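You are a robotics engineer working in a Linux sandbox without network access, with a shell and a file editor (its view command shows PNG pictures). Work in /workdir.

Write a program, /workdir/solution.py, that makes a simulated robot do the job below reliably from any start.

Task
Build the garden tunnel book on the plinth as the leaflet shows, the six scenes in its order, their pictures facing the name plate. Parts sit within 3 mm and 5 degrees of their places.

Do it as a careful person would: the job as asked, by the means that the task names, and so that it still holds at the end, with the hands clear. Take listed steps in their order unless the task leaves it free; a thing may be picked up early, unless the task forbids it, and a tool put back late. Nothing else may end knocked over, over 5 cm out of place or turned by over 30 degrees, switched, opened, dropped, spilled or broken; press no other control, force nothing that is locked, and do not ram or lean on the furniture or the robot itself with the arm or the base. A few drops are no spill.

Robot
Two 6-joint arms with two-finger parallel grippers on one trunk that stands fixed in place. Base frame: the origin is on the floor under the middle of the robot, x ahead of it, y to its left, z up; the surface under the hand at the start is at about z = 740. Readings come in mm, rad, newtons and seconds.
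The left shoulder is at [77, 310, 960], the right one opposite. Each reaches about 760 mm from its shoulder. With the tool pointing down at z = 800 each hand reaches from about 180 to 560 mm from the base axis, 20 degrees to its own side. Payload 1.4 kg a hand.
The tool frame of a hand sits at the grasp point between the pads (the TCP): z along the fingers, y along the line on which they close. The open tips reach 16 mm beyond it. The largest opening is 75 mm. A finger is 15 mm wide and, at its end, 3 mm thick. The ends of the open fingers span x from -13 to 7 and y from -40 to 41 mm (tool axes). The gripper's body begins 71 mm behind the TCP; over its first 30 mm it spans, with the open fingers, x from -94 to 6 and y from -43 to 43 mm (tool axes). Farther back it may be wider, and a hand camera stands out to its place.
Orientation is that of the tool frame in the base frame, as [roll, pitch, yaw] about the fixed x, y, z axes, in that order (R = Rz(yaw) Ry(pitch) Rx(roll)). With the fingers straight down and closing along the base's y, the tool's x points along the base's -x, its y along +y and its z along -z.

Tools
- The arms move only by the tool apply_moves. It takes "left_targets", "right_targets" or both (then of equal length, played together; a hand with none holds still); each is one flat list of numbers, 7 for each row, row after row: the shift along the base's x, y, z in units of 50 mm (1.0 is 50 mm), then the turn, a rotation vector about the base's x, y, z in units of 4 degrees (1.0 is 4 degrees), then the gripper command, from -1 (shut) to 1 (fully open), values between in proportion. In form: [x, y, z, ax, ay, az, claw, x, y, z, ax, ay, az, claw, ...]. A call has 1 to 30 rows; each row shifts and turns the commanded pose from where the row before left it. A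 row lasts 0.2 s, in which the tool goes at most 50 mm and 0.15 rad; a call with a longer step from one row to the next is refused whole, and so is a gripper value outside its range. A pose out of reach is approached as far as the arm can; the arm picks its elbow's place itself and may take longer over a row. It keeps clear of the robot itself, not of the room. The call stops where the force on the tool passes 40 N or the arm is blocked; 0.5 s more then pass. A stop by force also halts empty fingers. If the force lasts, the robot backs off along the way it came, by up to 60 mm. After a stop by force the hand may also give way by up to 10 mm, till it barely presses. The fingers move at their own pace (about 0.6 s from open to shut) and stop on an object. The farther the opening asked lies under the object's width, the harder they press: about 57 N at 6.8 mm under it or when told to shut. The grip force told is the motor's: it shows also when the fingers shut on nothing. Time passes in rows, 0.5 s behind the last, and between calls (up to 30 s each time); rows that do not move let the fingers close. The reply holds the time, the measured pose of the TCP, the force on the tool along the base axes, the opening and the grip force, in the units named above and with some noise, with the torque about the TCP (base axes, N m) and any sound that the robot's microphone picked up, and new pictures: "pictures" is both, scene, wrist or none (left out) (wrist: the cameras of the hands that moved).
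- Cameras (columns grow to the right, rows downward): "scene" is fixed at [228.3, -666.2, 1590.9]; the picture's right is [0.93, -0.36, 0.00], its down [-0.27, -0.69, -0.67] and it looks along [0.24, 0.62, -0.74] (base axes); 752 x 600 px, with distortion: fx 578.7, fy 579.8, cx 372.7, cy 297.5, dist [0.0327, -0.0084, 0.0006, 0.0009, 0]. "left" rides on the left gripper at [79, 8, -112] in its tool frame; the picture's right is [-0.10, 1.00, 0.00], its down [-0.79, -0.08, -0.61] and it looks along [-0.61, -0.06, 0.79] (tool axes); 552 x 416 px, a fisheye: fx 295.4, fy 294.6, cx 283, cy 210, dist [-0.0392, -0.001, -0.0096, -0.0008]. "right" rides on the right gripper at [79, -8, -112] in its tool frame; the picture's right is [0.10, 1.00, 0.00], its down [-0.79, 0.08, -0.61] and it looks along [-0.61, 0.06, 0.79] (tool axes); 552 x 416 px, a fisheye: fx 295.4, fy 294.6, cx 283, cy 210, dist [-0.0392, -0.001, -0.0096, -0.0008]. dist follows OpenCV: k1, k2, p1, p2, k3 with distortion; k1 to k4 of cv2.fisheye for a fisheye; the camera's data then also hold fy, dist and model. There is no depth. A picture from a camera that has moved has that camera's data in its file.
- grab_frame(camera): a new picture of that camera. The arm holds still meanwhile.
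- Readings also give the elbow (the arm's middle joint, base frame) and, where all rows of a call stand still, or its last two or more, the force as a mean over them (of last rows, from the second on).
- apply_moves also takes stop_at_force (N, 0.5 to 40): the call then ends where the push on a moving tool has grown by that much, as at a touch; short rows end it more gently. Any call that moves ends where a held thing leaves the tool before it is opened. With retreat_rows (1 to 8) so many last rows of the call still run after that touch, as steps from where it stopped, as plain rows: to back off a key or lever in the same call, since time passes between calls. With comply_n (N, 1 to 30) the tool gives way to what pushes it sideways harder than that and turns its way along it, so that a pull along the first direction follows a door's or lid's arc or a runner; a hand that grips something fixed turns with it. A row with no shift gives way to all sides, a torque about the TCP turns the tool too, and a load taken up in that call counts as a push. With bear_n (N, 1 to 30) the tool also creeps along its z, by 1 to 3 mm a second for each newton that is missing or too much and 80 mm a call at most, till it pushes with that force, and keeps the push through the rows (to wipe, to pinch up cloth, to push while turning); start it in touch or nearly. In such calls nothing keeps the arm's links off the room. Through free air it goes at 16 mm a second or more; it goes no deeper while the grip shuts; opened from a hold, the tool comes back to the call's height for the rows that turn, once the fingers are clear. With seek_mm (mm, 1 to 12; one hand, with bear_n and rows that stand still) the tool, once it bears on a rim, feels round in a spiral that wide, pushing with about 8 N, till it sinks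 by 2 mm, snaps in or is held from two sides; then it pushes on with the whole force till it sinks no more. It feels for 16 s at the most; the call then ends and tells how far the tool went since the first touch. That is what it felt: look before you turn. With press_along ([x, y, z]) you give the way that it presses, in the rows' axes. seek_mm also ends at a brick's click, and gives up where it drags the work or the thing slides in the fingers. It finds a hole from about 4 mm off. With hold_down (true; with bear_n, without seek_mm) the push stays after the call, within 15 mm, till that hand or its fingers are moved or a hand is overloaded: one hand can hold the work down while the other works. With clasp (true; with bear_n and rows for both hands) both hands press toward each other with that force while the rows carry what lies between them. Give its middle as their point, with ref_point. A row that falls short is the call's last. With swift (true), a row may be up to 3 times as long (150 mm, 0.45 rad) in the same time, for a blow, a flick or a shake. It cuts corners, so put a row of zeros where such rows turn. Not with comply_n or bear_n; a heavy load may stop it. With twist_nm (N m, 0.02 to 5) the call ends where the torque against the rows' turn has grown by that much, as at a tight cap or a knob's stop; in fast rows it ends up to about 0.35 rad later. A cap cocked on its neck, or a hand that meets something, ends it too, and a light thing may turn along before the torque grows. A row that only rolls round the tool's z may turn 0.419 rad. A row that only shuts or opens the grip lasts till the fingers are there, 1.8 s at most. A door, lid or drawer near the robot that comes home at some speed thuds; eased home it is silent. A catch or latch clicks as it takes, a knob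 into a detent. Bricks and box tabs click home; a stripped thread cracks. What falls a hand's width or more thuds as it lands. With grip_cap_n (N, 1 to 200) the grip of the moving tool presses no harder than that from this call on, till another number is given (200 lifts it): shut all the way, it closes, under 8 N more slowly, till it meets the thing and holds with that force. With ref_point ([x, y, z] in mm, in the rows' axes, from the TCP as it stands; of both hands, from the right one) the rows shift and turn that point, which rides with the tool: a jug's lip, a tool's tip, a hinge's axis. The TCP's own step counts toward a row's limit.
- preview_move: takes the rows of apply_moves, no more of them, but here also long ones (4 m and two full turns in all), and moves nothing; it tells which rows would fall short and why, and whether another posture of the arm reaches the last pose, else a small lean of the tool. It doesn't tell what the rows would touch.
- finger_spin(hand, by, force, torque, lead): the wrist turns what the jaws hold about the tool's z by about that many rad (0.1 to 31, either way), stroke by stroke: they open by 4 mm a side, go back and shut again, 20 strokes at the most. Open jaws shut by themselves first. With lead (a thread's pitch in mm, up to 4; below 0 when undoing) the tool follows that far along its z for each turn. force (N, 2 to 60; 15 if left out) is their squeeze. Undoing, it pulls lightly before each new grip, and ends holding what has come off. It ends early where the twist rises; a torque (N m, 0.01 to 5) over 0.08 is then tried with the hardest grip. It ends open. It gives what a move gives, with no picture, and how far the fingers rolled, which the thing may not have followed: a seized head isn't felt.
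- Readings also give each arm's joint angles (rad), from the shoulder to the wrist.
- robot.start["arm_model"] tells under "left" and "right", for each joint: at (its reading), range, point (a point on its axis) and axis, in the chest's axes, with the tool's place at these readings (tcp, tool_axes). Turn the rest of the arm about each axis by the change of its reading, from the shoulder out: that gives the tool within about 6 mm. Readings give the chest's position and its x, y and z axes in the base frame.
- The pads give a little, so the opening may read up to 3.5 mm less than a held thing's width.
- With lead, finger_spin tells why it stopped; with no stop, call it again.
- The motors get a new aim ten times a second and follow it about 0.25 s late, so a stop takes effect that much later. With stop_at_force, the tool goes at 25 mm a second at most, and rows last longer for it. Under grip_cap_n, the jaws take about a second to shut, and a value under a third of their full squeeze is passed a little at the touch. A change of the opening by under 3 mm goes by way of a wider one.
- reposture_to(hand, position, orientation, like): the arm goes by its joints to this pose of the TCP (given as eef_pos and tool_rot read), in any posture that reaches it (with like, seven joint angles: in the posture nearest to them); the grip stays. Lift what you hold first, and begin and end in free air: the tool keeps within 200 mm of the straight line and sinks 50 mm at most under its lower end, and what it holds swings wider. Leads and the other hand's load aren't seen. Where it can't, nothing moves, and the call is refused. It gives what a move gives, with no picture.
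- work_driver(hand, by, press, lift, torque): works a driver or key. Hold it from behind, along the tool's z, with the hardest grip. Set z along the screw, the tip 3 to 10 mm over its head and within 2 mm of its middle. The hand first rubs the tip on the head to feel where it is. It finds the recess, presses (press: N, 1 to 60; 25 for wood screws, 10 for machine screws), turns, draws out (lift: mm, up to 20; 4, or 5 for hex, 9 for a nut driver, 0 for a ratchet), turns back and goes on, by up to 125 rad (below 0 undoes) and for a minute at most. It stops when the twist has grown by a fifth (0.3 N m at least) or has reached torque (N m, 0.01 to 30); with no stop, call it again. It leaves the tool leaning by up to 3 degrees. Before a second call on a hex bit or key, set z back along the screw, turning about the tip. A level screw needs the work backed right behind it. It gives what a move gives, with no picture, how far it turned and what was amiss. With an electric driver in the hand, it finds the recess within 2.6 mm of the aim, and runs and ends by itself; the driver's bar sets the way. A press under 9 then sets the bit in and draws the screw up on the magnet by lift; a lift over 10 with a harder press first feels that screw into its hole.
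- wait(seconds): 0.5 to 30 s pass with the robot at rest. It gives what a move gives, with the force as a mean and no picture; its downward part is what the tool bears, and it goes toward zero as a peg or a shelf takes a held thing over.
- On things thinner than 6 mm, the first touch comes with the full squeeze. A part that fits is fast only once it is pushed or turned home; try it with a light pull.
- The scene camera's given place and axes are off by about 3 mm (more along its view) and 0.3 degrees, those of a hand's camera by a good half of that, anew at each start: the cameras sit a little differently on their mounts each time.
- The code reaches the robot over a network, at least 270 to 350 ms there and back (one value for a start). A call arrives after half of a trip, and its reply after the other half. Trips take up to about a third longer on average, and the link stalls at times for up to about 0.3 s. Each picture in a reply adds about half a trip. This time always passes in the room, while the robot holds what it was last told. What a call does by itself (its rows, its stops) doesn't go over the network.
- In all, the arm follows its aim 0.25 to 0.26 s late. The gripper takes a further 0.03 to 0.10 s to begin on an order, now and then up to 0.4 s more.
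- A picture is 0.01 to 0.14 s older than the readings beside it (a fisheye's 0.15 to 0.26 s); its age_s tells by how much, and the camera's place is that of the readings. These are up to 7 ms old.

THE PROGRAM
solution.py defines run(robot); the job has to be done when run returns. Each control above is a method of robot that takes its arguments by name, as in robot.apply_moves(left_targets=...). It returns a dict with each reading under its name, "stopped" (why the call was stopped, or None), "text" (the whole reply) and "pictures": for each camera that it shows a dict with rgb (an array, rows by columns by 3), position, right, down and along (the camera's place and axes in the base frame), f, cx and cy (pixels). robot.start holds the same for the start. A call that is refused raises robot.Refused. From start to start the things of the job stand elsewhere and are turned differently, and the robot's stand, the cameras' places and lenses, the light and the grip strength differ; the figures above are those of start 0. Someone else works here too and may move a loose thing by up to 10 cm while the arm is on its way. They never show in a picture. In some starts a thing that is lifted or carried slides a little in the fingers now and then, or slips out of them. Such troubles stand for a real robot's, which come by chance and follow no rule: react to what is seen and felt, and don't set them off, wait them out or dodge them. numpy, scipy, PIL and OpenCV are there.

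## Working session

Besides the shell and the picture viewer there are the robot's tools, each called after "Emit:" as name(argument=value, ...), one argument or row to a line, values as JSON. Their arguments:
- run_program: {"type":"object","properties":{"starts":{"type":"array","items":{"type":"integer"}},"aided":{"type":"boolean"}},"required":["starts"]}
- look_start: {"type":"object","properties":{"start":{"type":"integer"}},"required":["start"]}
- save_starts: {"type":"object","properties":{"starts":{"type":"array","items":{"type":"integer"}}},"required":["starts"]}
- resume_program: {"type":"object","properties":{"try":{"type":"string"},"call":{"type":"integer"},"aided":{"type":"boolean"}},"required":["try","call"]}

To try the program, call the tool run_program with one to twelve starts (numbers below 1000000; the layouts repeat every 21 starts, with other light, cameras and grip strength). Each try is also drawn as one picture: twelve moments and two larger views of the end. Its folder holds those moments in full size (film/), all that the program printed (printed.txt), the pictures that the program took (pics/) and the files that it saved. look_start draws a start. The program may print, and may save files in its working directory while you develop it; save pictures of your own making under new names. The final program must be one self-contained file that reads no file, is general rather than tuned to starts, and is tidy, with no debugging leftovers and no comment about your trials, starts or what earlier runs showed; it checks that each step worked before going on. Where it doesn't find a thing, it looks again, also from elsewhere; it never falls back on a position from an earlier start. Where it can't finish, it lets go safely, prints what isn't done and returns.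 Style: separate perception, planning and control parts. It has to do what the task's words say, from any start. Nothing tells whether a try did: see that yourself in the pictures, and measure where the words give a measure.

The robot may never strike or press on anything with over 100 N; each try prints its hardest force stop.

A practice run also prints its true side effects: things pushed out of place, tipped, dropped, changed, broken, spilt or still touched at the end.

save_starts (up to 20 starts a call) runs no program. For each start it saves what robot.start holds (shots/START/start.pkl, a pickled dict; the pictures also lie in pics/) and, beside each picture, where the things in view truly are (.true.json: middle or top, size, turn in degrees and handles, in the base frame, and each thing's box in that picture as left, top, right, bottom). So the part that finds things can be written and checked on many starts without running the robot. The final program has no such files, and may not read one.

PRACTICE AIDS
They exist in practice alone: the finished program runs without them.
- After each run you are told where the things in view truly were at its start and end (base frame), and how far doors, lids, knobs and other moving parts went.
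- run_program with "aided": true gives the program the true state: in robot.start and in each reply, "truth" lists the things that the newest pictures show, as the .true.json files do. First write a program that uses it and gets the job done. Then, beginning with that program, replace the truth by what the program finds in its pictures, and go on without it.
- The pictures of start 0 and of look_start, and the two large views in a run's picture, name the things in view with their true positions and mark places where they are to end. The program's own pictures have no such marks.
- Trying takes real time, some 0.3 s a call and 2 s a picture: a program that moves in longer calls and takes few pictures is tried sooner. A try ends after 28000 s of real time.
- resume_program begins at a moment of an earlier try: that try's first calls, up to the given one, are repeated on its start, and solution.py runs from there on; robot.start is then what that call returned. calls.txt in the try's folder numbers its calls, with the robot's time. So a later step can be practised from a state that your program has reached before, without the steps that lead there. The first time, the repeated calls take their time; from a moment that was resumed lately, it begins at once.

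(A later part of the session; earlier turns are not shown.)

```bash
cd /workdir && wc -l src/*.py && cat src/a_geometry.py src/b_models.py
```

```text
  140 src/a_geometry.py
  124 src/b_models.py
  269 src/c_perception.py
  373 src/d_world.py
  342 src/f_planning.py
  117 src/g_control.py
  354 src/h_job.py
 1719 total
"""Builds the garden tunnel book: two walls, six scenes, the roof and the crest.

Perception keeps one estimate of all parts and of both arms' errors, and corrects it by
fitting the parts' edges to each picture. Planning picks grips that the arms can reach.
Control moves the hands by that estimate. Lengths are in mm, angles in degrees, joints in rad.
"""
import functools
import itertools

import cv2
import numpy as np
from scipy.spatial import ConvexHull
from scipy.spatial.transform import Rotation

SIDES = ("left", "right")
TABLE = 740.0


# ---------------------------------------------------------------- geometry

def frame(rot=np.eye(3), pos=(0, 0, 0)):
    pose = np.eye(4)
    pose[:3, :3], pose[:3, 3] = rot, pos
    return pose


def shift(x=0.0, y=0.0, z=0.0):
    return frame(pos=(x, y, z))


def step(six):
    """The pose of a shift and a rotation vector."""
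    return frame(cv2.Rodrigues(np.radians(np.asarray(six[3:], float)))[0], six[:3])


def unstep(pose):
    return np.r_[pose[:3, 3], Rotation.from_matrix(pose[:3, :3]).as_rotvec(degrees=True)]


def turn(x=0.0, y=0.0, z=0.0):
    return step((0, 0, 0, x, y, z))


def inv(pose):
    return frame(pose[:3, :3].T, -pose[:3, :3].T @ pose[:3, 3])


def apply(pose, points):
    return np.asarray(points, float) @ pose[:3, :3].T + pose[:3, 3]


def skew(v):
    return np.array([[0, -v[2], v[1]], [v[2], 0, -v[0]], [-v[1], v[0], 0]])


def adjoint(pose):
    """Turns a small motion given in a pose's own axes into one of the base frame."""
    rot = pose[:3, :3]
    return np.block([[rot, np.radians(skew(pose[:3, 3]) @ rot)], [np.zeros((3, 3)), rot]])


def gap(a, b):
    """Distance and angle between two poses."""
    six = unstep(inv(a) @ b)
    return np.linalg.norm(six[:3]), np.linalg.norm(six[3:])


def blend(a, b, share):
    six = unstep(inv(a) @ b)
    return a @ step(six * share)


def heading(pose):
    return np.degrees(np.arctan2(pose[1, 0], pose[0, 0]))


def level(pose):
    """The pose on the table that lies under this one."""
    return shift(*pose[:2, 3], TABLE) @ turn(z=heading(pose))


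DOWN = turn(y=180)


class Arm:
    """Kinematics of one arm as its motors read it."""
    WRIST = (-45, 0, -166)
    SHOULDER, UPPER, FORE, LINK, BEND = 20.0, 264.0, 252.2, 74.1, 0.2402
    STRAIGHT = 0.91   # cosine of the elbow's angle; an arm that is straighter does not come to rest
    MOVING = [0, 1, 3, 4, 5, 6]

    def __init__(self, model, chest):
        self.at, self.range, points, axes = (
            np.array(model[key], float)[self.MOVING] for key in ("at", "range", "point", "axis"))
        self.points = points + chest
        self.axes = axes / np.linalg.norm(axes, axis=1, keepdims=True)
        self.base = self.points[0]
        self.tool = frame(Rotation.from_matrix(np.transpose(model["tool_axes"])).as_matrix(),
                          np.add(model["tcp"], chest))

    def chain(self, joints):
        """The tool's pose, and a point and the direction of each joint's axis."""
        pose, points, axes = np.eye(4), [], []
        for point, axis, angle in zip(self.points, self.axes, joints - self.at):
            points.append(apply(pose, point))
            axes.append(pose[:3, :3] @ axis)
            rot = cv2.Rodrigues(axis * angle)[0]
            pose = pose @ frame(rot, point - rot @ point)
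        return pose @ self.tool, np.array(points), np.array(axes)

    def solve(self, pose):
        """Joint angles for a pose of the tool, and how far they stay from their limits."""
        hand = self.axes[0, 2]
        wrist = apply(pose, self.WRIST) - self.base
        swing = np.arctan2(wrist[1], wrist[0])
        out = np.array([np.cos(swing), np.sin(swing), 0])
        across = np.array([-out[1], out[0], 0])
        along = pose[:3, 2]
        lean = np.arcsin(np.clip(along @ across, -1, 1))
        pitch = np.arctan2(along @ out, along[2]) % (2 * np.pi)
        far = wrist @ out - self.SHOULDER - self.LINK * np.sin(pitch)
        high = wrist[2] + self.base[2] - self.points[1, 2] - self.LINK * np.cos(pitch)
        span = (far ** 2 + high ** 2 - self.UPPER ** 2 - self.FORE ** 2) / (2 * self.UPPER * self.FORE)
        elbow = np.arccos(np.clip(span, -1, 1))
        lift = np.arctan2(far, high) - np.arctan2(self.FORE * np.sin(elbow),
                                                  self.UPPER + self.FORE * np.cos(elbow))
        unrolled = skew(across) @ along
        roll = np.arctan2(skew(unrolled) @ pose[:3, 0] @ along, unrolled @ pose[:3, 0])
        bend = elbow + self.BEND
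        joints = np.array([hand * swing, lift, bend, pitch - lift - bend, np.pi / 2 - hand * lean, hand * roll])
        room = min((joints - self.range[:, 0]).min(), (self.range[:, 1] - joints).min(), 2 * (self.STRAIGHT - span))
        return joints, room

    def room(self, *poses):
        return min(self.solve(pose)[1] for pose in poses)

    def loads(self, joints):
        """How hard the hand's weight bears on the shoulder, the elbow and the wrist, in shares."""
        tool, points, axes = self.chain(joints)
        return np.cross(axes[1:4], apply(tool, (-45, 0, -110)) - points[1:4])[:, 2] / (-400, -250, -100)


# ---------------------------------------------------------------- the kit: shapes made of convex pieces

COLOURS = dict(   # of faces that look up, in a light in which the table has its colour
    table=(135, 160, 135), board=(100, 105, 98), rim=(186, 172, 112), holder=(178, 145, 90),
    wood=(102, 77, 51), brass=(250, 222, 86), slot=(25, 14, 7), wall=(235, 242, 205),
    groove=(80, 74, 54), roof=(85, 132, 85), ridge=(4, 12, 3), gold=(290, 236, 86),
    blue=(180, 248, 264), yellow=(248, 210, 62), green=(136, 204, 110), purple=(164, 130, 194),
    pink=(304, 184, 202), cream=(340, 336, 262), fence=(300, 340, 260), card=(148, 146, 112),
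    gripper=(30, 30, 26))
WALLS = ("first wall", "second wall")
SCENES = ("blue", "yellow", "green", "purple", "pink", "cream")   # from the back to the name plate
BOARDS = {   # where each board's holders are, and what stands in them
    "wall board": {"first wall": (-50, 0), "second wall": (-105.3, 0),
                   "green": (70, -66), "yellow": (70, -22), "pink": (70, 22), "blue": (70, 66)},
    "roof board": {"purple": (-72.3, -43.5), "cream": (-72.3, 22.5), "crest": (58.2, 65.8)}}
BOARD_TOP, HOLDER_FLOOR = 6.7, 8.7


def corners(*spans):
    return list(itertools.product(*spans))


def both(half, middle=0):
    return middle - half, middle + half


def box(colour, xs, ys, zs):
    return colour, corners(xs, ys, zs)


def sheet(colour, outline, half):
    return colour, [(x, y, z) for x, z in outline for y in both(half)]


def plinth_pieces():
    """The name plate is on the side of -y."""
    return [box("wood", both(79.75), both(63.65), (1.65, 12)), box("wood", both(74), both(60), (12, 26)),
            box("brass", both(30), (-60.5, -60), (14.5, 24.5)),
            *(box("slot", both(4, x), both(40), (25, 26.02)) for x in both(53))]


def wall_pieces():
    """A plate with a foot below, a tab on top and flared grooves on the side of +x."""
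    grooves = (np.arange(6) - 2.5) * 16
    lows = [(-50, -48)] + [(y + 1.6, y + 4) for y in grooves]
    highs = [(y - 1.6, y - 4) for y in grooves] + [(50, 48)]
    return [box("wall", both(4), both(50), (14, 90)),
            ("wall", corners(both(4), both(20), (90, 96)) + corners(both(2.1), both(17.6), (100,))),
            ("wall", corners(both(4), both(39.5), (3, 14)) + corners(both(2), both(38), (0,))),
            *(("wall", corners((4, 11), (low[0], high[0]), (14, 81.4)) + corners((4, 11), (low[1], high[1]), (86,)))
              for low, high in zip(lows, highs)),
            *(box("groove", (4, 10.95), both(1.6, y), (14, 77.4)) for y in grooves)]


def roof_pieces():
    """A plate with six windows, two slots for the tabs and a slotted ridge."""
    plates = [(both(40.2), both(15))]
    for s in (-1, 1):
        plates += [(both(40.2), (s * 46.9, s * 54)), ((s * 40.2, s * 48.4), both(54)), ((s * 57.4, s * 66), both(54))]
        for t in (-1, 1):
            plates += [((s * 48.4, s * 57.4), (t * 20.6, t * 54)), ((s * 12.4, s * 15.5), (t * 15, t * 46.9))]
    return [box("roof", both(31.8), both(12), (6, 22)), box("ridge", both(15.3), both(2.35), (21, 22.02)),
            *(box("roof", xs, ys, (0, 6)) for xs, ys in plates)]


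def board_pieces(name):
    pieces = [box("board", both(130), both(95), (BOARD_TOP - 0.3, BOARD_TOP)),
              box("rim", both(130), both(95), (0, BOARD_TOP - 0.3))]
    for part, (x, y) in BOARDS[name].items():
        long, wide, top = (9.7, 46, 23) if part in WALLS else (54.7, 7.6, 17.3) if part in SCENES else (21.8, 8.1, 19)
        pieces.append(box("holder", both(long, x), both(wide, y), (BOARD_TOP, top)))
    return pieces


def scene_pieces(colour):
    """A frame with its cut-outs; the picture is on the side of -y."""
    sill = dict(blue=73.6, yellow=32, green=21, purple=16.5, pink=11, cream=10)[colour]
    outlines = [[(-45.5, 0), (-48, 2.5), (-48, sill), (48, sill), (48, 2.5), (45.5, 0)]]
    if colour != "blue":
        outlines += [corners(xs, zs) for xs, zs in
                     (((-48, -37), (sill, 73.6)), ((37, 48), (sill, 73.6)), (both(37), (67, 73.6)))]
    borders = dict(
        purple=[[(-22, 16.5), (-27, 23)], [(-27, 23), (-20, 31), (-27, 41)],
                [(-27, 41), (-18.5, 49), (-24, 58.5)], [(-24, 58.5), (-13, 67)]],
        pink=[[(23, 11), (28, 18)], [(28, 18), (21, 27), (29, 37)],
              [(29, 37), (22, 47), (28, 57)], [(28, 57), (17, 67)]],
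        cream=[[(s * x, z) for x, z in edge] for s in (-1, 1)
               for edge in ([(36.9, 44), (29, 60)], [(29, 60), (12, 67)])])
    outlines += [edge + [(37 * np.sign(x), z) for x, z in (edge[0], edge[-1])] for edge in borders.get(colour, [])]
    if colour == "yellow":
        outlines.append([(-20, 32), (-20, 42), (-6, 56), (8, 42), (8, 32)])
    pickets = [[(x - 2.5, 21), (x - 2.5, 30.5), (x, 33), (x + 2.5, 30.5), (x + 2.5, 21)] for x in range(-33, 34, 11)]
    return ([sheet(colour, outline, 1.1) for outline in outlines]
            + [sheet("fence", outline, 1.1) for outline in pickets if colour == "green"])


def crest_pieces():
    head = [(s * x, z) for s in (-1, 1) for x, z in ((14.7, 17.5), (23.4, 26.5), (17.3, 41.3))] + [(0, 47)]
    return [("gold", corners(both(14.7), both(2), (2, 17.5)) + corners(both(13), both(1.3), (0,))),
            sheet("gold", head, 2)]


def finger_pieces(sign):
    """One finger from its tip upward; its pad lies in the plane y = 0."""
    cuts = [(15, 5.75, -6.5, 0.1, 0.1, 2.8), (-12.8, 6.7, -28.4, 0.45, 0.45, 7.0),
            (-51, 7.0, -66, 2.8, 4.1, 22.5), (-66, 7.0, -96, 3.7, 4.1, 24.5)]
    rings = [[(front, sign * a, z), (back, sign * b, z), *corners((front, back), (sign * thick,), (z,))]
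             for z, front, back, a, b, thick in cuts]
    return [("gripper", low + high) for low, high in zip(rings, rings[1:])]


def palm_pieces():
    return [box("gripper", (-96, 7), both(46), (-101, -57))]


def kit():
    """The shape of each thing on the table, by name."""
    shapes = {"plinth": Shape(plinth_pieces()), "roof": Shape(roof_pieces()), "crest": Shape(crest_pieces())}
    shapes.update({name: Shape(board_pieces(name)) for name in BOARDS})
    shapes.update({name: Shape(wall_pieces()) for name in WALLS})
    shapes.update({name: Shape(scene_pieces(name), back="card") for name in SCENES})
    return shapes
```

```bash
cd /workdir && cat src/c_perception.py
```

```text
# ---------------------------------------------------------------- perception: pictures and edges

def tone(rgb):
    """Brightness and two hues as logarithms: their steps do not depend on the light."""
    log = np.log(np.asarray(rgb, np.float32) + 12)
    red, green, blue = log[..., 0], log[..., 1], log[..., 2]
    return np.stack([(red + green + blue) / 3, 2 * (red - green), 1.5 * ((red + green) / 2 - blue)], -1)


class Picture:
    """A picture of a hand's fisheye camera."""
    RADIUS = 283

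    def __init__(self, data):
        self.rgb = data["rgb"].astype(np.float32)
        self.focal = np.array([data["f"], data["fy"]])
        self.centre = np.array([data["cx"], data["cy"]])
        self.dist = np.array(data["dist"], float)
        axes = np.transpose([data["right"], data["down"], data["along"]])
        self.pose = frame(Rotation.from_matrix(axes).as_matrix(), data["position"])

    def stretch(self, angle):
        square, k = np.minimum(angle, 1.3) ** 2, self.dist
        return 1 + square * (k[0] + square * (k[1] + square * (k[2] + square * k[3])))

    def project(self, points):
        off = np.hypot(points[..., 0], points[..., 1]) + 1e-9
        angle = np.arctan2(off, points[..., 2])
        return points[..., :2] * (angle * self.stretch(angle) / off)[..., None] * self.focal + self.centre

    def rays(self, pixels):
        flat = (pixels - self.centre) / self.focal
        off = angle = np.linalg.norm(flat, axis=-1, keepdims=True) + 1e-9
        for _ in range(6):
            angle = off / self.stretch(angle)
        return np.concatenate([flat * np.sin(angle) / off, np.cos(angle)], -1)

    def shows(self, pixels):
        size = self.rgb.shape[1::-1]
        inside = ((pixels > 3) & (pixels < np.subtract(size, 4))).all(-1)
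        return inside & (np.linalg.norm(pixels - self.centre, axis=-1) < self.RADIUS)

    def sample(self, pixels):
        pixels = pixels.astype(np.float32)
        return cv2.remap(self.rgb, pixels[..., 0], pixels[..., 1], cv2.INTER_LINEAR,
                         borderMode=cv2.BORDER_REPLICATE)

    def edges(self, pixels, normals, steps, reach):
        """Along each normal: where edges lie, and how well each matches the expected step of tone."""
        offsets = np.arange(-reach - 2, reach + 2.01, 0.5)
        lines = pixels[:, None] + offsets[:, None] * normals[:, None]
        aside = (normals[:, ::-1] * (1, -1))[:, None]
        profile = sum(self.sample(lines + k * aside) for k in (-1, 0, 1)) / 3
        tones = tone(profile)
        change = tones[:, 4:] - tones[:, :-4]
        size = np.linalg.norm(steps, axis=1, keepdims=True)
        match = np.einsum("nsc,nc->ns", change, steps / size)
        likeness = match / (np.linalg.norm(change, axis=2) + 0.02)
        slope = np.linalg.norm(profile[:, 4:] - profile[:, :-4], axis=2) * (match > 0)
        before, here, after = slope[:, :-2], slope[:, 1:-1], slope[:, 2:]
        fine = np.clip(0.25 * (after - before) / np.maximum(2 * here - after - before, 1e-6), -0.5, 0.5)
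        quality = np.clip((match - 0.04) / (0.35 * size), 0, 1) * np.clip((likeness - 0.3) / 0.4, 0, 1)
        return offsets[3:-3] + fine, quality[:, 1:-1] * ((here > before) & (here >= after))


class Shape:
    """A solid made of convex pieces, with points along its edges."""
    SPACING = 2.5

    def __init__(self, pieces, back=None):
        self.hulls = [np.array(vertices, float) for _, vertices in pieces]
        every = np.concatenate(self.hulls)
        self.low, self.high = every.min(0) - 0.1, every.max(0) + 0.1
        self.middle = (self.low + self.high) / 2
        planes, points, tangents = [], [], []
        self.tags = []  # DEV
        for vertices in self.hulls:
            hull = ConvexHull(vertices)
            planes.append(np.unique(hull.equations.round(6) + 0.0, axis=0))
            for (face, corner), other in np.ndenumerate(hull.neighbors):
                if other > face and hull.equations[face, :3] @ hull.equations[other, :3] < 0.9999:
                    a, b = vertices[np.delete(hull.simplices[face], corner)]
                    length = np.linalg.norm(b - a)
                    count = round(length / self.SPACING)
                    points += [a + (b - a) * (k + 0.5) / count for k in range(count)]
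                    tangents += [(b - a) / length] * count
                    self.tags += [(len(planes) - 1, *np.delete(hull.simplices[face], corner), (k + .5) / count) for k in range(count)]  # DEV
        most = max(map(len, planes))
        self.planes = np.array([np.resize(p, (most, 4)) for p in planes], np.float32)
        self.points, self.tangents = np.array(points), np.array(tangents)
        self.vertices = every[ConvexHull(every).vertices]
        self.colours = np.array([[COLOURS[colour]] * most for colour, _ in pieces], np.float32)
        if back:
            self.colours[self.planes[..., 1] > 0.9] = COLOURS[back]

    def cast(self, origin, rays):
        """The rays that hit, with depth, colour and normal of each hit."""
        with np.errstate(divide="ignore", invalid="ignore"):
            a, b = (self.low - origin) / rays, (self.high - origin) / rays
            near = np.flatnonzero(np.maximum(np.minimum(a, b).max(1), 0) < np.maximum(a, b).min(1))
            normals = self.planes[..., :3]
            slope = normals.transpose(1, 0, 2) @ rays[near].T.astype(np.float32)
            depth = -(normals @ origin.astype(np.float32) + self.planes[..., 3]).T[..., None] / slope
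        entries = np.where(slope < 0, depth, -np.inf)
        entry, leave = entries.max(0), np.where(slope >= 0, depth, np.inf).min(0)
        entry = np.where((entry < leave) & (entry > 0), entry, np.inf)
        hit = np.flatnonzero(np.isfinite(entry.min(0)))
        piece = entry[:, hit].argmin(0)
        face = entries[:, piece, hit].argmax(0)
        return near[hit], entry[piece, hit], self.colours[piece, face], normals[piece, face]

    def clearance(self, points):
        """About how far each point lies outside the solid."""
        return (self.planes[..., :3] @ points.T + self.planes[..., 3:]).max(1).min(0)


def cast(solids, camera, rays):
    """Depth and expected colour along a camera's rays; solids are pairs of shape and pose."""
    depth = (TABLE - 5 - camera[2, 3]) / np.minimum(rays @ camera[2, :3], -1e-6)
    colour = np.tile(np.float32(COLOURS["table"]), (len(rays), 1))
    for shape, pose in solids:
        local = inv(pose) @ camera
        index, far, paint, normal = shape.cast(local[:3, 3], rays @ local[:3, :3].T)
        front = far < depth[index]
        shade = 0.5 + 0.5 * np.clip(normal[front] @ pose[2, :3], -0.3, 1)
        depth[index[front]], colour[index[front]] = far[front], paint[front] * shade[:, None]
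    return depth, colour


def visible_edges(picture, camera, solids, shape, pose):
    """Indices of a shape's edge points that should show, and the step of tone across each."""
    local = inv(camera) @ pose
    points = apply(local, shape.points)
    pixels = picture.project(points)
    index = np.flatnonzero(picture.shows(pixels))
    far = np.linalg.norm(points[index], axis=1)
    index = index[cast(solids, camera, points[index] / far[:, None])[0] > far - 0.4]
    along = picture.project(points[index] + shape.tangents[index] @ local[:3, :3].T) - pixels[index]
    normals = along[:, ::-1] * (-1, 1) / (np.linalg.norm(along, axis=1, keepdims=True) + 1e-9)
    beside = np.concatenate([pixels[index] + k * normals for k in (-1.6, -0.4, 0.4, 1.6)])
    tones = tone(cast(solids, camera, picture.rays(beside))[1]).reshape(4, -1, 3)
    steps = tones[2] - tones[1]
    size = np.linalg.norm(steps, axis=1)
    clean = (size > 0.2) & (np.linalg.norm(tones[3] - tones[0] - steps, axis=1) < 0.5 * size)
    return index[clean], steps[clean]


class Outline:
    """One body's visible edge points in one picture, and the edges found near them."""

    def __init__(self, body, picture, camera, solids, mask):
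        self.body, self.picture = body, picture
        pose = body.pose()
        index, steps = visible_edges(picture, camera, solids, body.shape, pose)
        pixels = picture.project(apply(inv(camera) @ pose, body.shape.points[index]))
        free = ~mask[pixels[:, 1].astype(int), pixels[:, 0].astype(int)] | isinstance(body, Finger)
        self.index, self.steps = index[free], steps[free]

    def search(self, camera, spread, limit):
        """Looks for edges as far as the uncertainty of the body's pose, or the limit in pixels, allows."""
        shape, picture = self.body.shape, self.picture
        local = inv(camera) @ self.body.pose()
        own = shape.points[self.index]
        points = apply(local, own)
        self.pixels = picture.project(points)
        moves = np.stack([picture.project(points + 0.01 * axis) - self.pixels for axis in local[:3, :3].T], 1) / 0.01
        along = np.einsum("nc,ncp->np", shape.tangents[self.index], moves)
        length = np.linalg.norm(along, axis=1) + 1e-9
        self.normals = along[:, ::-1] * (-1, 1) / length[:, None]
        across = np.einsum("ncp,np->nc", moves, self.normals)
        self.slopes = np.c_[across, np.radians(np.cross(own - shape.middle, across))]
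        self.share = np.minimum(length, 1)
        self.width = np.clip(np.sqrt(((self.slopes @ spread) * self.slopes).sum(1)), 0.6, limit)
        self.places, self.quality = picture.edges(self.pixels, self.normals, self.steps,
                                                  int(2.5 * self.width.max() + 2))

    def match(self, motion):
        """Information on the body's pose from the edges nearest to where a small motion puts it."""
        expected = self.slopes @ motion
        nearness = np.exp(-0.5 * ((self.places - expected[:, None]) / (1.5 * self.width[:, None])) ** 2)
        best = np.arange(len(expected)), (self.quality * nearness).argmax(1)
        found, quality = self.places[best], self.quality[best]
        miss = found - expected
        self.hits = (np.abs(miss) < 1) & (quality > 0.3)
        self.score = self.share @ self.hits / self.share.sum()
        self.found, self.expected, self.good = found, expected, quality  # DEV
        weight = quality * self.share / (1 + (miss / self.width) ** 2) ** 2 / (2 * self.width) ** 2
        return (self.slopes.T * weight) @ self.slopes, (self.slopes.T * weight) @ found


class Scan:
    """A picture laid flat on the table. Slides a thing's expected colours over it to find the thing."""
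    CELL, LEVEL = 4.0, TABLE + 12
    LOW, HIGH = np.array([130, -680]), np.array([780, 680])

    def __init__(self, picture, camera, solids, mask):
        self.camera = camera
        self.cells, rays = self.grid(self.LOW, self.HIGH)
        pixels = picture.project(rays)
        self.valid = picture.shows(pixels) & (rays @ camera[2, :3] < -0.35)
        columns, rows = pixels[self.valid].astype(int).T
        depth, colours = cast(solids, camera, rays[self.valid])
        known = np.zeros_like(self.cells)
        known[self.valid] = colours
        self.valid[self.valid] = ~mask[rows, columns] & (
            camera[2, 3] + depth * (rays[self.valid] @ camera[2, :3]) < TABLE + 35)
        seen = cv2.blur(picture.sample(pixels), (2, 2)) / 2 + picture.sample(pixels) / 2
        bare = self.valid & (known == COLOURS["table"]).all(-1) & (np.abs(self.cells[..., 0] - 430) < 230)
        self.tones = tone(seen * COLOURS["table"] / (np.median(seen[bare], axis=0) if bare.any() else 128))
        self.explained = self.likeness(known)
        self.gains = {}

    def grid(self, low, high):
        xs, ys = (np.arange(a, b + 0.1, self.CELL) for a, b in zip(low, high))
        cells = np.stack(np.broadcast_arrays(xs[:, None], ys, self.LEVEL), -1)
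        rays = apply(inv(self.camera), cells)
        return cells, rays / np.linalg.norm(rays, axis=-1, keepdims=True)

    def likeness(self, colour):
        expected = tone(colour)
        spread = np.float32([0.45, 0.11, 0.13]) + 0.2 * np.abs(expected - tone(COLOURS["table"]))
        return np.exp(-0.5 * (((self.tones - expected) / spread) ** 2).sum(-1)) * self.valid

    def merits(self, group, pose):
        """For the group moved to each cell: the share of its area that explains the picture better."""
        points = np.concatenate([apply(pose @ local, shape.vertices) for shape, local in group])
        eye = self.camera[:3, 3]
        flat = eye + (points - eye) * (eye[2] - self.LEVEL) / np.maximum(eye[2] - points[:, 2:], 60)
        half = (np.abs(flat - pose[:3, 3]).max(0)[:2] // self.CELL + 4) * self.CELL
        cells, rays = self.grid(pose[:2, 3] - half, pose[:2, 3] + half)
        colours = cast([(shape, pose @ local) for shape, local in group], self.camera, rays.reshape(-1, 3))[1]
        hit = (colours != COLOURS["table"]).any(1).reshape(cells.shape[:2])
        ring = cv2.dilate(hit.astype(np.uint8), np.ones((5, 5), np.uint8)) > hit
        layers = [(self.explained - 0.7 * self.valid, ring)]
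        palette, index = np.unique((colours // 12 + 0.5) * 12, axis=0, return_inverse=True)
        for k, colour in enumerate(map(tuple, palette)):
            area = hit & (index.reshape(hit.shape) == k)
            if area.sum() > 0.015 * hit.sum():
                if colour not in self.gains:
                    self.gains[colour] = self.likeness(colour) - self.explained
                layers.append((self.gains[colour], area))
        return sum(cv2.filter2D(gain.astype(np.float32), -1, area.astype(np.float32), borderType=cv2.BORDER_CONSTANT)
                   for gain, area in layers) / max(hit.sum(), 1)

    def best(self, group, pose, yaws, radius):
        """Merit and pose of the best match, with the pose turned by each yaw and shifted by up to a radius."""
        near = np.linalg.norm(self.cells[..., :2] - pose[:2, 3], axis=-1) < radius
        found = []
        for yaw in yaws:
            turned = frame(turn(z=yaw)[:3, :3] @ pose[:3, :3], pose[:3, 3])
            merits = np.where(near, self.merits(group, turned), -1)
            cell = np.unravel_index(merits.argmax(), merits.shape)
            found.append((merits[cell], shift(*self.cells[cell][:2] - pose[:2, 3]) @ turned))
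        return max(found, key=lambda match: match[0])

    def nearby(self, group, pose):
        """Merit and pose of a group that may have been pushed away from a pose."""
        _, pose = self.best(group, pose, range(-90, 90, 10), 140)
        return self.best(group, pose, range(-9, 10, 3), 50)

    def anywhere(self, group):
        """Merit and pose of a group, whose first shape is about alike when turned round, anywhere in view."""
        spots = self.cells[self.valid][:, :2]
        middle = np.average(spots, 0, np.linalg.norm(spots - self.camera[:2, 3], axis=1) ** -2)
        _, pose = self.best(group[:1], shift(*middle, TABLE), range(0, 180, 9), np.inf)
        _, pose = self.best(group, pose, range(0, 360, 90), 100)
        return self.best(group, pose, range(-12, 13, 3), 50)
```

```bash
cd /workdir && cat src/d_world.py
```

```text
# ---------------------------------------------------------------- perception: the estimate

class Body:
    """A rigid thing whose pose is estimated relative to what carries it."""

    def __init__(self, world, name, shape=None):
        self.world, self.name, self.shape = world, name, shape
        self.rows = world.add_rows(np.zeros(6))
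        self.parent = self.anchor = self.pivot = None
        self.lost = True

    def put(self, parent, local, doubt, pivot=np.eye(4)):
        """Starts the body's estimate anew; the doubt is about the axes of its pivot."""
        self.parent, self.anchor, self.pivot, self.lost = parent, local @ pivot, inv(pivot), False
        self.world.reset(self.rows, doubt)

    def forget(self):
        """Marks the body as missing; its pose stays the one that it had last."""
        self.put(None, self.pose(), np.zeros(6))
        self.lost = True

    def local(self):
        return self.anchor @ step(self.world.state[self.rows]) @ self.pivot

    def pose(self):
        return self.parent.pose() @ self.local() if self.parent else self.local()

    def root(self):
        """The thing that carries this one and stands on the table or is held."""
        return self.parent.root() if isinstance(self.parent, Body) else self

    def found(self):
        return not self.root().lost

    def outer(self):
        return apply(self.pose(), self.shape.vertices)

    def motions(self):
        """How each number of the estimate moves the body."""
        if not self.parent:
            motions, carrier = np.zeros((6, len(self.world.state))), np.eye(4)
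        else:
            motions, carrier = self.parent.motions(), self.parent.pose()
        motions[:, self.rows] += adjoint(carrier @ self.anchor @ shift(*self.world.state[self.rows][:3]))
        return motions


class Finger(Body):
    pass


class Hand:
    """A tool's true pose: its reading, corrected for the errors of the arm's foot, joints and links.
    The joints' errors turn the tool everywhere, but hardly shift it in the middle of its work."""
    OFFSET, SAG, STRETCH = [1, 1, 1.3, 3, 2.5, 2.5], [0.7] * 3, [1.0] * 3
    PLAY = np.array([0.08, 0.08, 0.08, 0.12, 0.12, 0.15])

    def __init__(self, world, side, start):
        self.world, self.side = world, side
        self.arm = Arm(start["arm_model"][side], np.array(start["chest position"]))
        middle = shift(500, 0.75 * self.arm.base[1], 800)
        joints = self.arm.solve(middle @ DOWN)[0]
        _, points, axes = self.arm.chain(joints)
        self.usual_loads = self.arm.loads(joints)
        self.usual_shifts = np.radians(np.cross(axes, middle[:3, 3] - points)).T
        self.foot = Body(world, side + " foot")
        self.foot.put(None, middle, (3, 3, 3, 0.6, 0.6, 0.6))
        self.rows = world.add_rows(np.r_[self.OFFSET, self.PLAY, self.SAG, self.STRETCH])
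        self.shape = Shape(palm_pieces())
        self.fingers = [Finger(world, side + " finger", Shape(finger_pieces(sign))) for sign in (-1, 1)]
        self.reading = self.joints = self.opening = self.known = None
        self.read(start)
        self.camera = Body(world, side + " camera")
        self.camera.put(self, inv(self.reading) @ Picture(start["pictures"][side]).pose, (1.5, 1.5, 1.5, 0.2, 0.2, 0.2))

    def read(self, reply):
        joints = np.array(reply[self.side + "_joint angles"])[Arm.MOVING]
        if self.joints is not None:
            self.world.fade(self.rows[6:12], np.exp(-np.sqrt(np.abs(joints - self.joints).max() / 0.5)), self.PLAY)
        rot = Rotation.from_euler("xyz", reply[self.side + "_tool_rot"]).as_matrix()
        self.joints, self.reading, self.known = joints, frame(rot, reply[self.side + "_eef_pos"]), None
        self.opening = reply[self.side + "_opening"]
        for finger, sign in zip(self.fingers, (-1, 1)):
            finger.put(self, shift(y=sign * self.opening / 2), (0.2, 0.4, 0.2, 0.1, 0.1, 0.1))

    def correct(self, reading, joints):
        """The true pose for a reading, and how the arm's errors move it."""
        errors = self.world.state[self.rows]
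        loads = self.arm.loads(joints) - self.usual_loads
        angles = errors[:6] + errors[6:12] + np.r_[0, loads * errors[12:15], 0, 0]
        bent, points, axes = self.arm.chain(joints + np.radians(angles))
        links = np.diff(points[1:5], axis=0)
        links /= np.linalg.norm(links, axis=1, keepdims=True)
        moved = errors[15:] @ links - self.usual_shifts @ errors[:6]
        turns = np.r_[np.radians(np.cross(points + moved, axes)).T, axes.T]
        motions = np.c_[turns, turns, turns[:, 1:4] * loads, np.r_[links.T, np.zeros((3, 3))]]
        motions[:3, :6] -= self.usual_shifts
        foot = self.foot.pose() @ inv(self.foot.anchor)
        return foot @ shift(*moved) @ bent @ inv(self.arm.chain(joints)[0]) @ reading, adjoint(foot) @ motions

    def current(self):
        if self.known is None or self.known[0] is not self.world.state:
            self.known = self.world.state, self.correct(self.reading, self.joints)
        return self.known[1]

    def pose(self):
        return self.current()[0]

    def motions(self):
        motions = self.foot.motions()
        motions[:, self.rows] = self.current()[1]
        return motions

    def reading_for(self, pose):
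        """The reading at which the tool truly has this pose."""
        reading = pose
        for _ in range(3):
            reading = reading @ inv(self.correct(reading, self.arm.solve(reading)[0])[0]) @ pose
        return reading


class World:
    """A Kalman filter over the arms' errors and all things' poses."""
    MISFIT = np.array([0.15, 0.15, 0.15, 0.15, 0.15, 0.15])
    LIMITS = (14, 10, 7, 5, 3.3, 2.2, 1.4, 0.9, 0.6)

    def __init__(self, start):
        self.state, self.spread = np.zeros(0), np.zeros((0, 0))
        self.hands = {side: Hand(self, side, start) for side in SIDES}
        self.things = {name: Body(self, name, shape) for name, shape in kit().items()}
        for holders in BOARDS.values():
            for name in holders:
                self.stand(self.things[name])

    def stand(self, part, lean=0):
        """Starts anew on a part that stands in its holder, where a thin one can lean either way."""
        board, holder = self.holder(part)
        doubt = (1.5, 1, 0.4, 0.3, 1, 0.5) if part.name in WALLS else (1, 0.5, 0.4, 1 if lean else 3.5, 0.3, 0.6)
        part.put(board, holder @ turn(x=lean), doubt)

    def holder(self, part):
        """The board that a part comes on and its place there; none for a thing that comes on the table."""
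        return next(((self.things[board], shift(*holders[part.name], HOLDER_FLOOR))
                     for board, holders in BOARDS.items() if part.name in holders), None)

    def jostle(self, body):
        """Allows for what a touch may have done to a thing on the table and to the parts in its holders."""
        if not body.parent:
            self.loosen(body, (2.5, 2.5, 0, 0, 0, 0.8))
        if body.name in BOARDS:
            for part in self.riders(body):
                self.stand(part)

    def other(self, hand):
        return self.hands[SIDES[hand.side == "left"]]

    def add_rows(self, doubt):
        rows = len(self.state) + np.arange(len(doubt))
        self.state, self.spread = np.pad(self.state, (0, len(rows))), np.pad(self.spread, (0, len(rows)))
        self.reset(rows, doubt)
        return rows

    def fade(self, rows, kept, doubt):
        """Keeps only a share of what is known about these rows."""
        self.state = self.state.copy()
        self.state[rows] *= kept
        self.spread[rows] *= kept
        self.spread[:, rows] *= kept
        self.spread[rows, rows] += (1 - kept ** 2) * np.square(doubt)

    def reset(self, rows, doubt):
        self.fade(rows, 0, doubt)

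    def loosen(self, body, doubt):
        self.spread[body.rows, body.rows] += np.square(doubt)

    def placed(self):
        return [body for body in self.things.values() if body.found()]

    def missing(self):
        return [body for body in self.things.values() if body.lost]

    def held(self, hand):
        return next((body for body in self.things.values() if body.parent is hand), None)

    def riders(self, body):
        return [rider for thing in self.things.values() if thing.parent is body
                for rider in [thing] + self.riders(thing)]

    def solids(self, spared=()):
        hands = list(self.hands.values())
        bodies = self.placed() + hands + hands[0].fingers + hands[1].fingers
        return [(body.shape, body.pose()) for body in bodies if body not in spared]

    def save(self):
        places = {body: (body.parent, body.anchor, body.pivot, body.lost) for body in self.things.values()}
        return self.state.copy(), self.spread.copy(), places

    def restore(self, saved):
        self.state, self.spread = saved[0].copy(), saved[1].copy()
        for body, place in saved[2].items():
            body.parent, body.anchor, body.pivot, body.lost = place

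    def mask(self, hand, picture):
        """The pixels that the camera's own gripper may cover."""
        mask = np.zeros(picture.rgb.shape[:2], np.uint8)
        view = inv(hand.camera.pose())
        for body in hand.fingers + [hand]:
            pixels = picture.project(apply(view @ body.pose(), body.shape.points))
            cv2.fillConvexPoly(mask, cv2.convexHull(pixels.round().astype(np.int32)), 1)
        return cv2.dilate(mask, np.ones((5, 5), np.uint8)) > 0

    def relative(self, bodies, viewer):
        """How the estimate moves each body, about its own middle, relative to the viewer."""
        own = viewer.motions()
        return np.concatenate([adjoint(inv(body.pose() @ shift(*body.shape.middle))) @ (body.motions() - own)
                               for body in bodies])

    def outlines(self, hand, picture, bodies):
        camera, solids, mask = hand.camera.pose(), self.solids(), self.mask(hand, picture)
        found = [Outline(body, picture, camera, solids, mask) for body in bodies]
        return [outline for outline in found if len(outline.index) > 8]

    def observe(self, hand, picture, bodies):
        """Fits the bodies' edges to a picture, coarse to fine. Returns the outline of each body in view."""
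        prior, outlines, moved, widest = self.state, [], np.inf, np.inf
        for limit in self.LIMITS:
            if limit > 1.5 * widest:
                continue
            if moved > 0.7:
                outlines, moved = self.outlines(hand, picture, bodies), 0
            if not outlines:
                self.state = prior
                return {}
            links = self.relative([outline.body for outline in outlines], hand.camera)
            spread = links @ self.spread @ links.T + np.diag(np.tile(self.MISFIT ** 2, len(outlines)))
            blocks = [slice(6 * k, 6 * k + 6) for k in range(len(outlines))]
            for outline, block in zip(outlines, blocks):
                outline.search(hand.camera.pose(), spread[block, block], limit)
            widest = max(outline.width.max() for outline in outlines)
            before, motion = links @ (self.state - prior), np.zeros(len(spread))
            info, pull = np.zeros_like(spread), np.zeros(len(spread))
            for _ in range(5):
                for outline, block in zip(outlines, blocks):
                    info[block, block], pull[block] = outline.match(motion[block])
                    if limit < 1 and outline.score < 0.3:
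                        info[block, block], pull[block] = 0, 0
                gain = np.linalg.inv(np.eye(len(spread)) + info @ spread)
                change = gain @ (pull + info @ before)
                motion = spread @ change - before
            self.state = prior + self.spread @ links.T @ change
            moved += max(np.abs(outline.slopes @ motion[block]).max() for outline, block in zip(outlines, blocks))
        shared = links @ self.spread
        self.spread = self.spread - shared.T @ gain @ info @ shared
        self.spread = (self.spread + self.spread.T) / 2
        return {outline.body: outline for outline in outlines}

    def survey(self, hand, picture):
        """Fits all that should be in view. Returns the outline of each body."""
        return self.observe(hand, picture, self.placed() + ([] if self.held(hand) else hand.fingers))

    def group(self, body):
        """The shapes of a thing and of all that it carries, with their poses relative to it."""
        def local(thing):
            return np.eye(4) if thing is body else local(thing.parent) @ thing.local()
        return [(thing.shape, local(thing)) for thing in [body] + self.riders(body)]

    def scan(self, hand, picture, spared=()):
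        return Scan(picture, hand.camera.pose(), self.solids(spared), self.mask(hand, picture))

    def set_down(self, body, pose, doubt=100):
        """Starts anew on a thing that stands on the table. Only the roof can lie askew, on a board's edge."""
        high, askew = (4, 4) if body.name == "roof" else (0.1, 0.05)
        height = BOARD_TOP / 2 if body.name == "roof" else 0
        body.put(None, shift(z=height) @ level(pose), (doubt, doubt, high, askew, askew, min(doubt, 20)))

    def confirm(self, hand, picture, body, guess, least):
        """Keeps a guess at a missing body's place only if enough of its edges show and bear it out."""
        saved = self.save()
        guess()
        outlines = self.observe(hand, picture, [body] + self.riders(body))
        note("  fit", scores(outlines), unstep(body.pose()))  # DEV
        if extent(outlines, [body]) < least or support(outlines, [body]) < 0.55:
            self.restore(saved)

    def discover(self, hand, picture):
        """Searches a picture for the missing things that stand on the table, the clearest first."""
        missing = [body for body in self.missing() if not self.holder(body)]
        while missing:
            scan = self.scan(hand, picture)
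            merit, pose, body = max(((*scan.anywhere(self.group(body)), body) for body in missing),
                                    key=lambda match: match[0])
            note("discover", body.name, merit, unstep(pose))  # DEV
            if merit < 0.2:
                return
            if body.name == "plinth" and body.anchor is not None and gap(pose, body.pose())[1] > 90:
                pose = pose @ turn(z=180)   # from above, its two ends look alike
            missing.remove(body)
            self.confirm(hand, picture, body, functools.partial(self.set_down, body, pose), 150)

    def guesses(self, hand, picture, body):
        """The ways in which a body may have moved unseen, each as a change of the estimate."""
        def pushed():
            scan = self.scan(hand, picture, [body] + self.riders(body))
            self.set_down(body, scan.nearby(self.group(body), body.pose())[1])

        if not body.parent:
            return [pushed]
        if isinstance(body.parent, Hand):
            return [lambda: self.loosen(body, (8, 0.5, 8, 2, 12, 1))]
        if body.parent.name in BOARDS:
            return [lambda: self.stand(body, 4), lambda: self.stand(body, -4)]
        return [lambda: self.loosen(body, (3, 3, 6, 3, 3, 2))]

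    def track(self, hand, picture, *things):
        """Fits a picture. Where one of the things or its carrier fits badly, tries whether it has moved.
        Returns the outline of each body in view."""
        prior = self.save()
        outlines = self.survey(hand, picture)
        for thing in dict.fromkeys([thing.root() for thing in things] + list(things)):
            bodies = [thing] + self.riders(thing)
            for guess in self.guesses(hand, picture, thing):
                length, share = extent(outlines, bodies), support(outlines, bodies)
                if length < 30 or share > 0.5:
                    break
                fitted = self.save()
                self.restore(prior)
                guess()
                changed = self.save()
                others = self.survey(hand, picture)
                better = support(others, bodies)
                note("   second guess", thing.name, length, share, extent(others, bodies), better)  # DEV
                if better > 0.5 and better * extent(others, bodies) > 1.3 * share * length + 10:
                    prior, outlines = changed, others
                else:
                    self.restore(fitted)
        note("   look", hand.side[0], things[0].name, scores(outlines))  # DEV
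        return outlines

    def plate_side(self, hand, picture):
        """The sign of y at the plinth's end that bears the name plate; 0 if no end is in plain view."""
        camera, pose = hand.camera.pose(), self.things["plinth"].pose()
        eye = apply(inv(pose), camera[:3, 3])
        side = np.sign(eye[1])
        spots = np.array(corners(range(-66, 67, 4), (side * 60.5,), (18, 21)))
        points = apply(inv(camera) @ pose, spots)
        far, pixels = np.linalg.norm(points, axis=1), picture.project(points)
        slant = (abs(eye[1]) - 60) / far.mean()
        if slant < 0.3 or not picture.shows(pixels).all():
            return 0
        columns, rows = pixels.astype(int).T
        free = ~self.mask(hand, picture)[rows, columns] & (cast(self.solids(), camera, points / far[:, None])[0] > far - 3)
        if free.mean() < 0.8:
            return 0
        tones, off = tone(picture.sample(pixels[None])[0]), np.abs(spots[:, 0])
        contrast = np.median(tones[free & (off < 27)], 0) - np.median(tones[free & (off > 33)], 0)
        note("plate", side, slant, contrast)  # DEV
        self.contrast = side, slant, contrast  # DEV
        brassy = contrast @ (1, -0.5, 1)
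        return side if brassy > 0.45 else -side if brassy < 0.2 else 0


def extent(outlines, bodies):
    """How many points along the bodies' edges a picture should show."""
    return sum(outlines[body].share.sum() for body in bodies if body in outlines)


def support(outlines, bodies):
    """The share of the bodies' visible edges that a picture bears out."""
    hits = sum(outlines[body].share @ outlines[body].hits for body in bodies if body in outlines)
    return hits / max(extent(outlines, bodies), 1)
```

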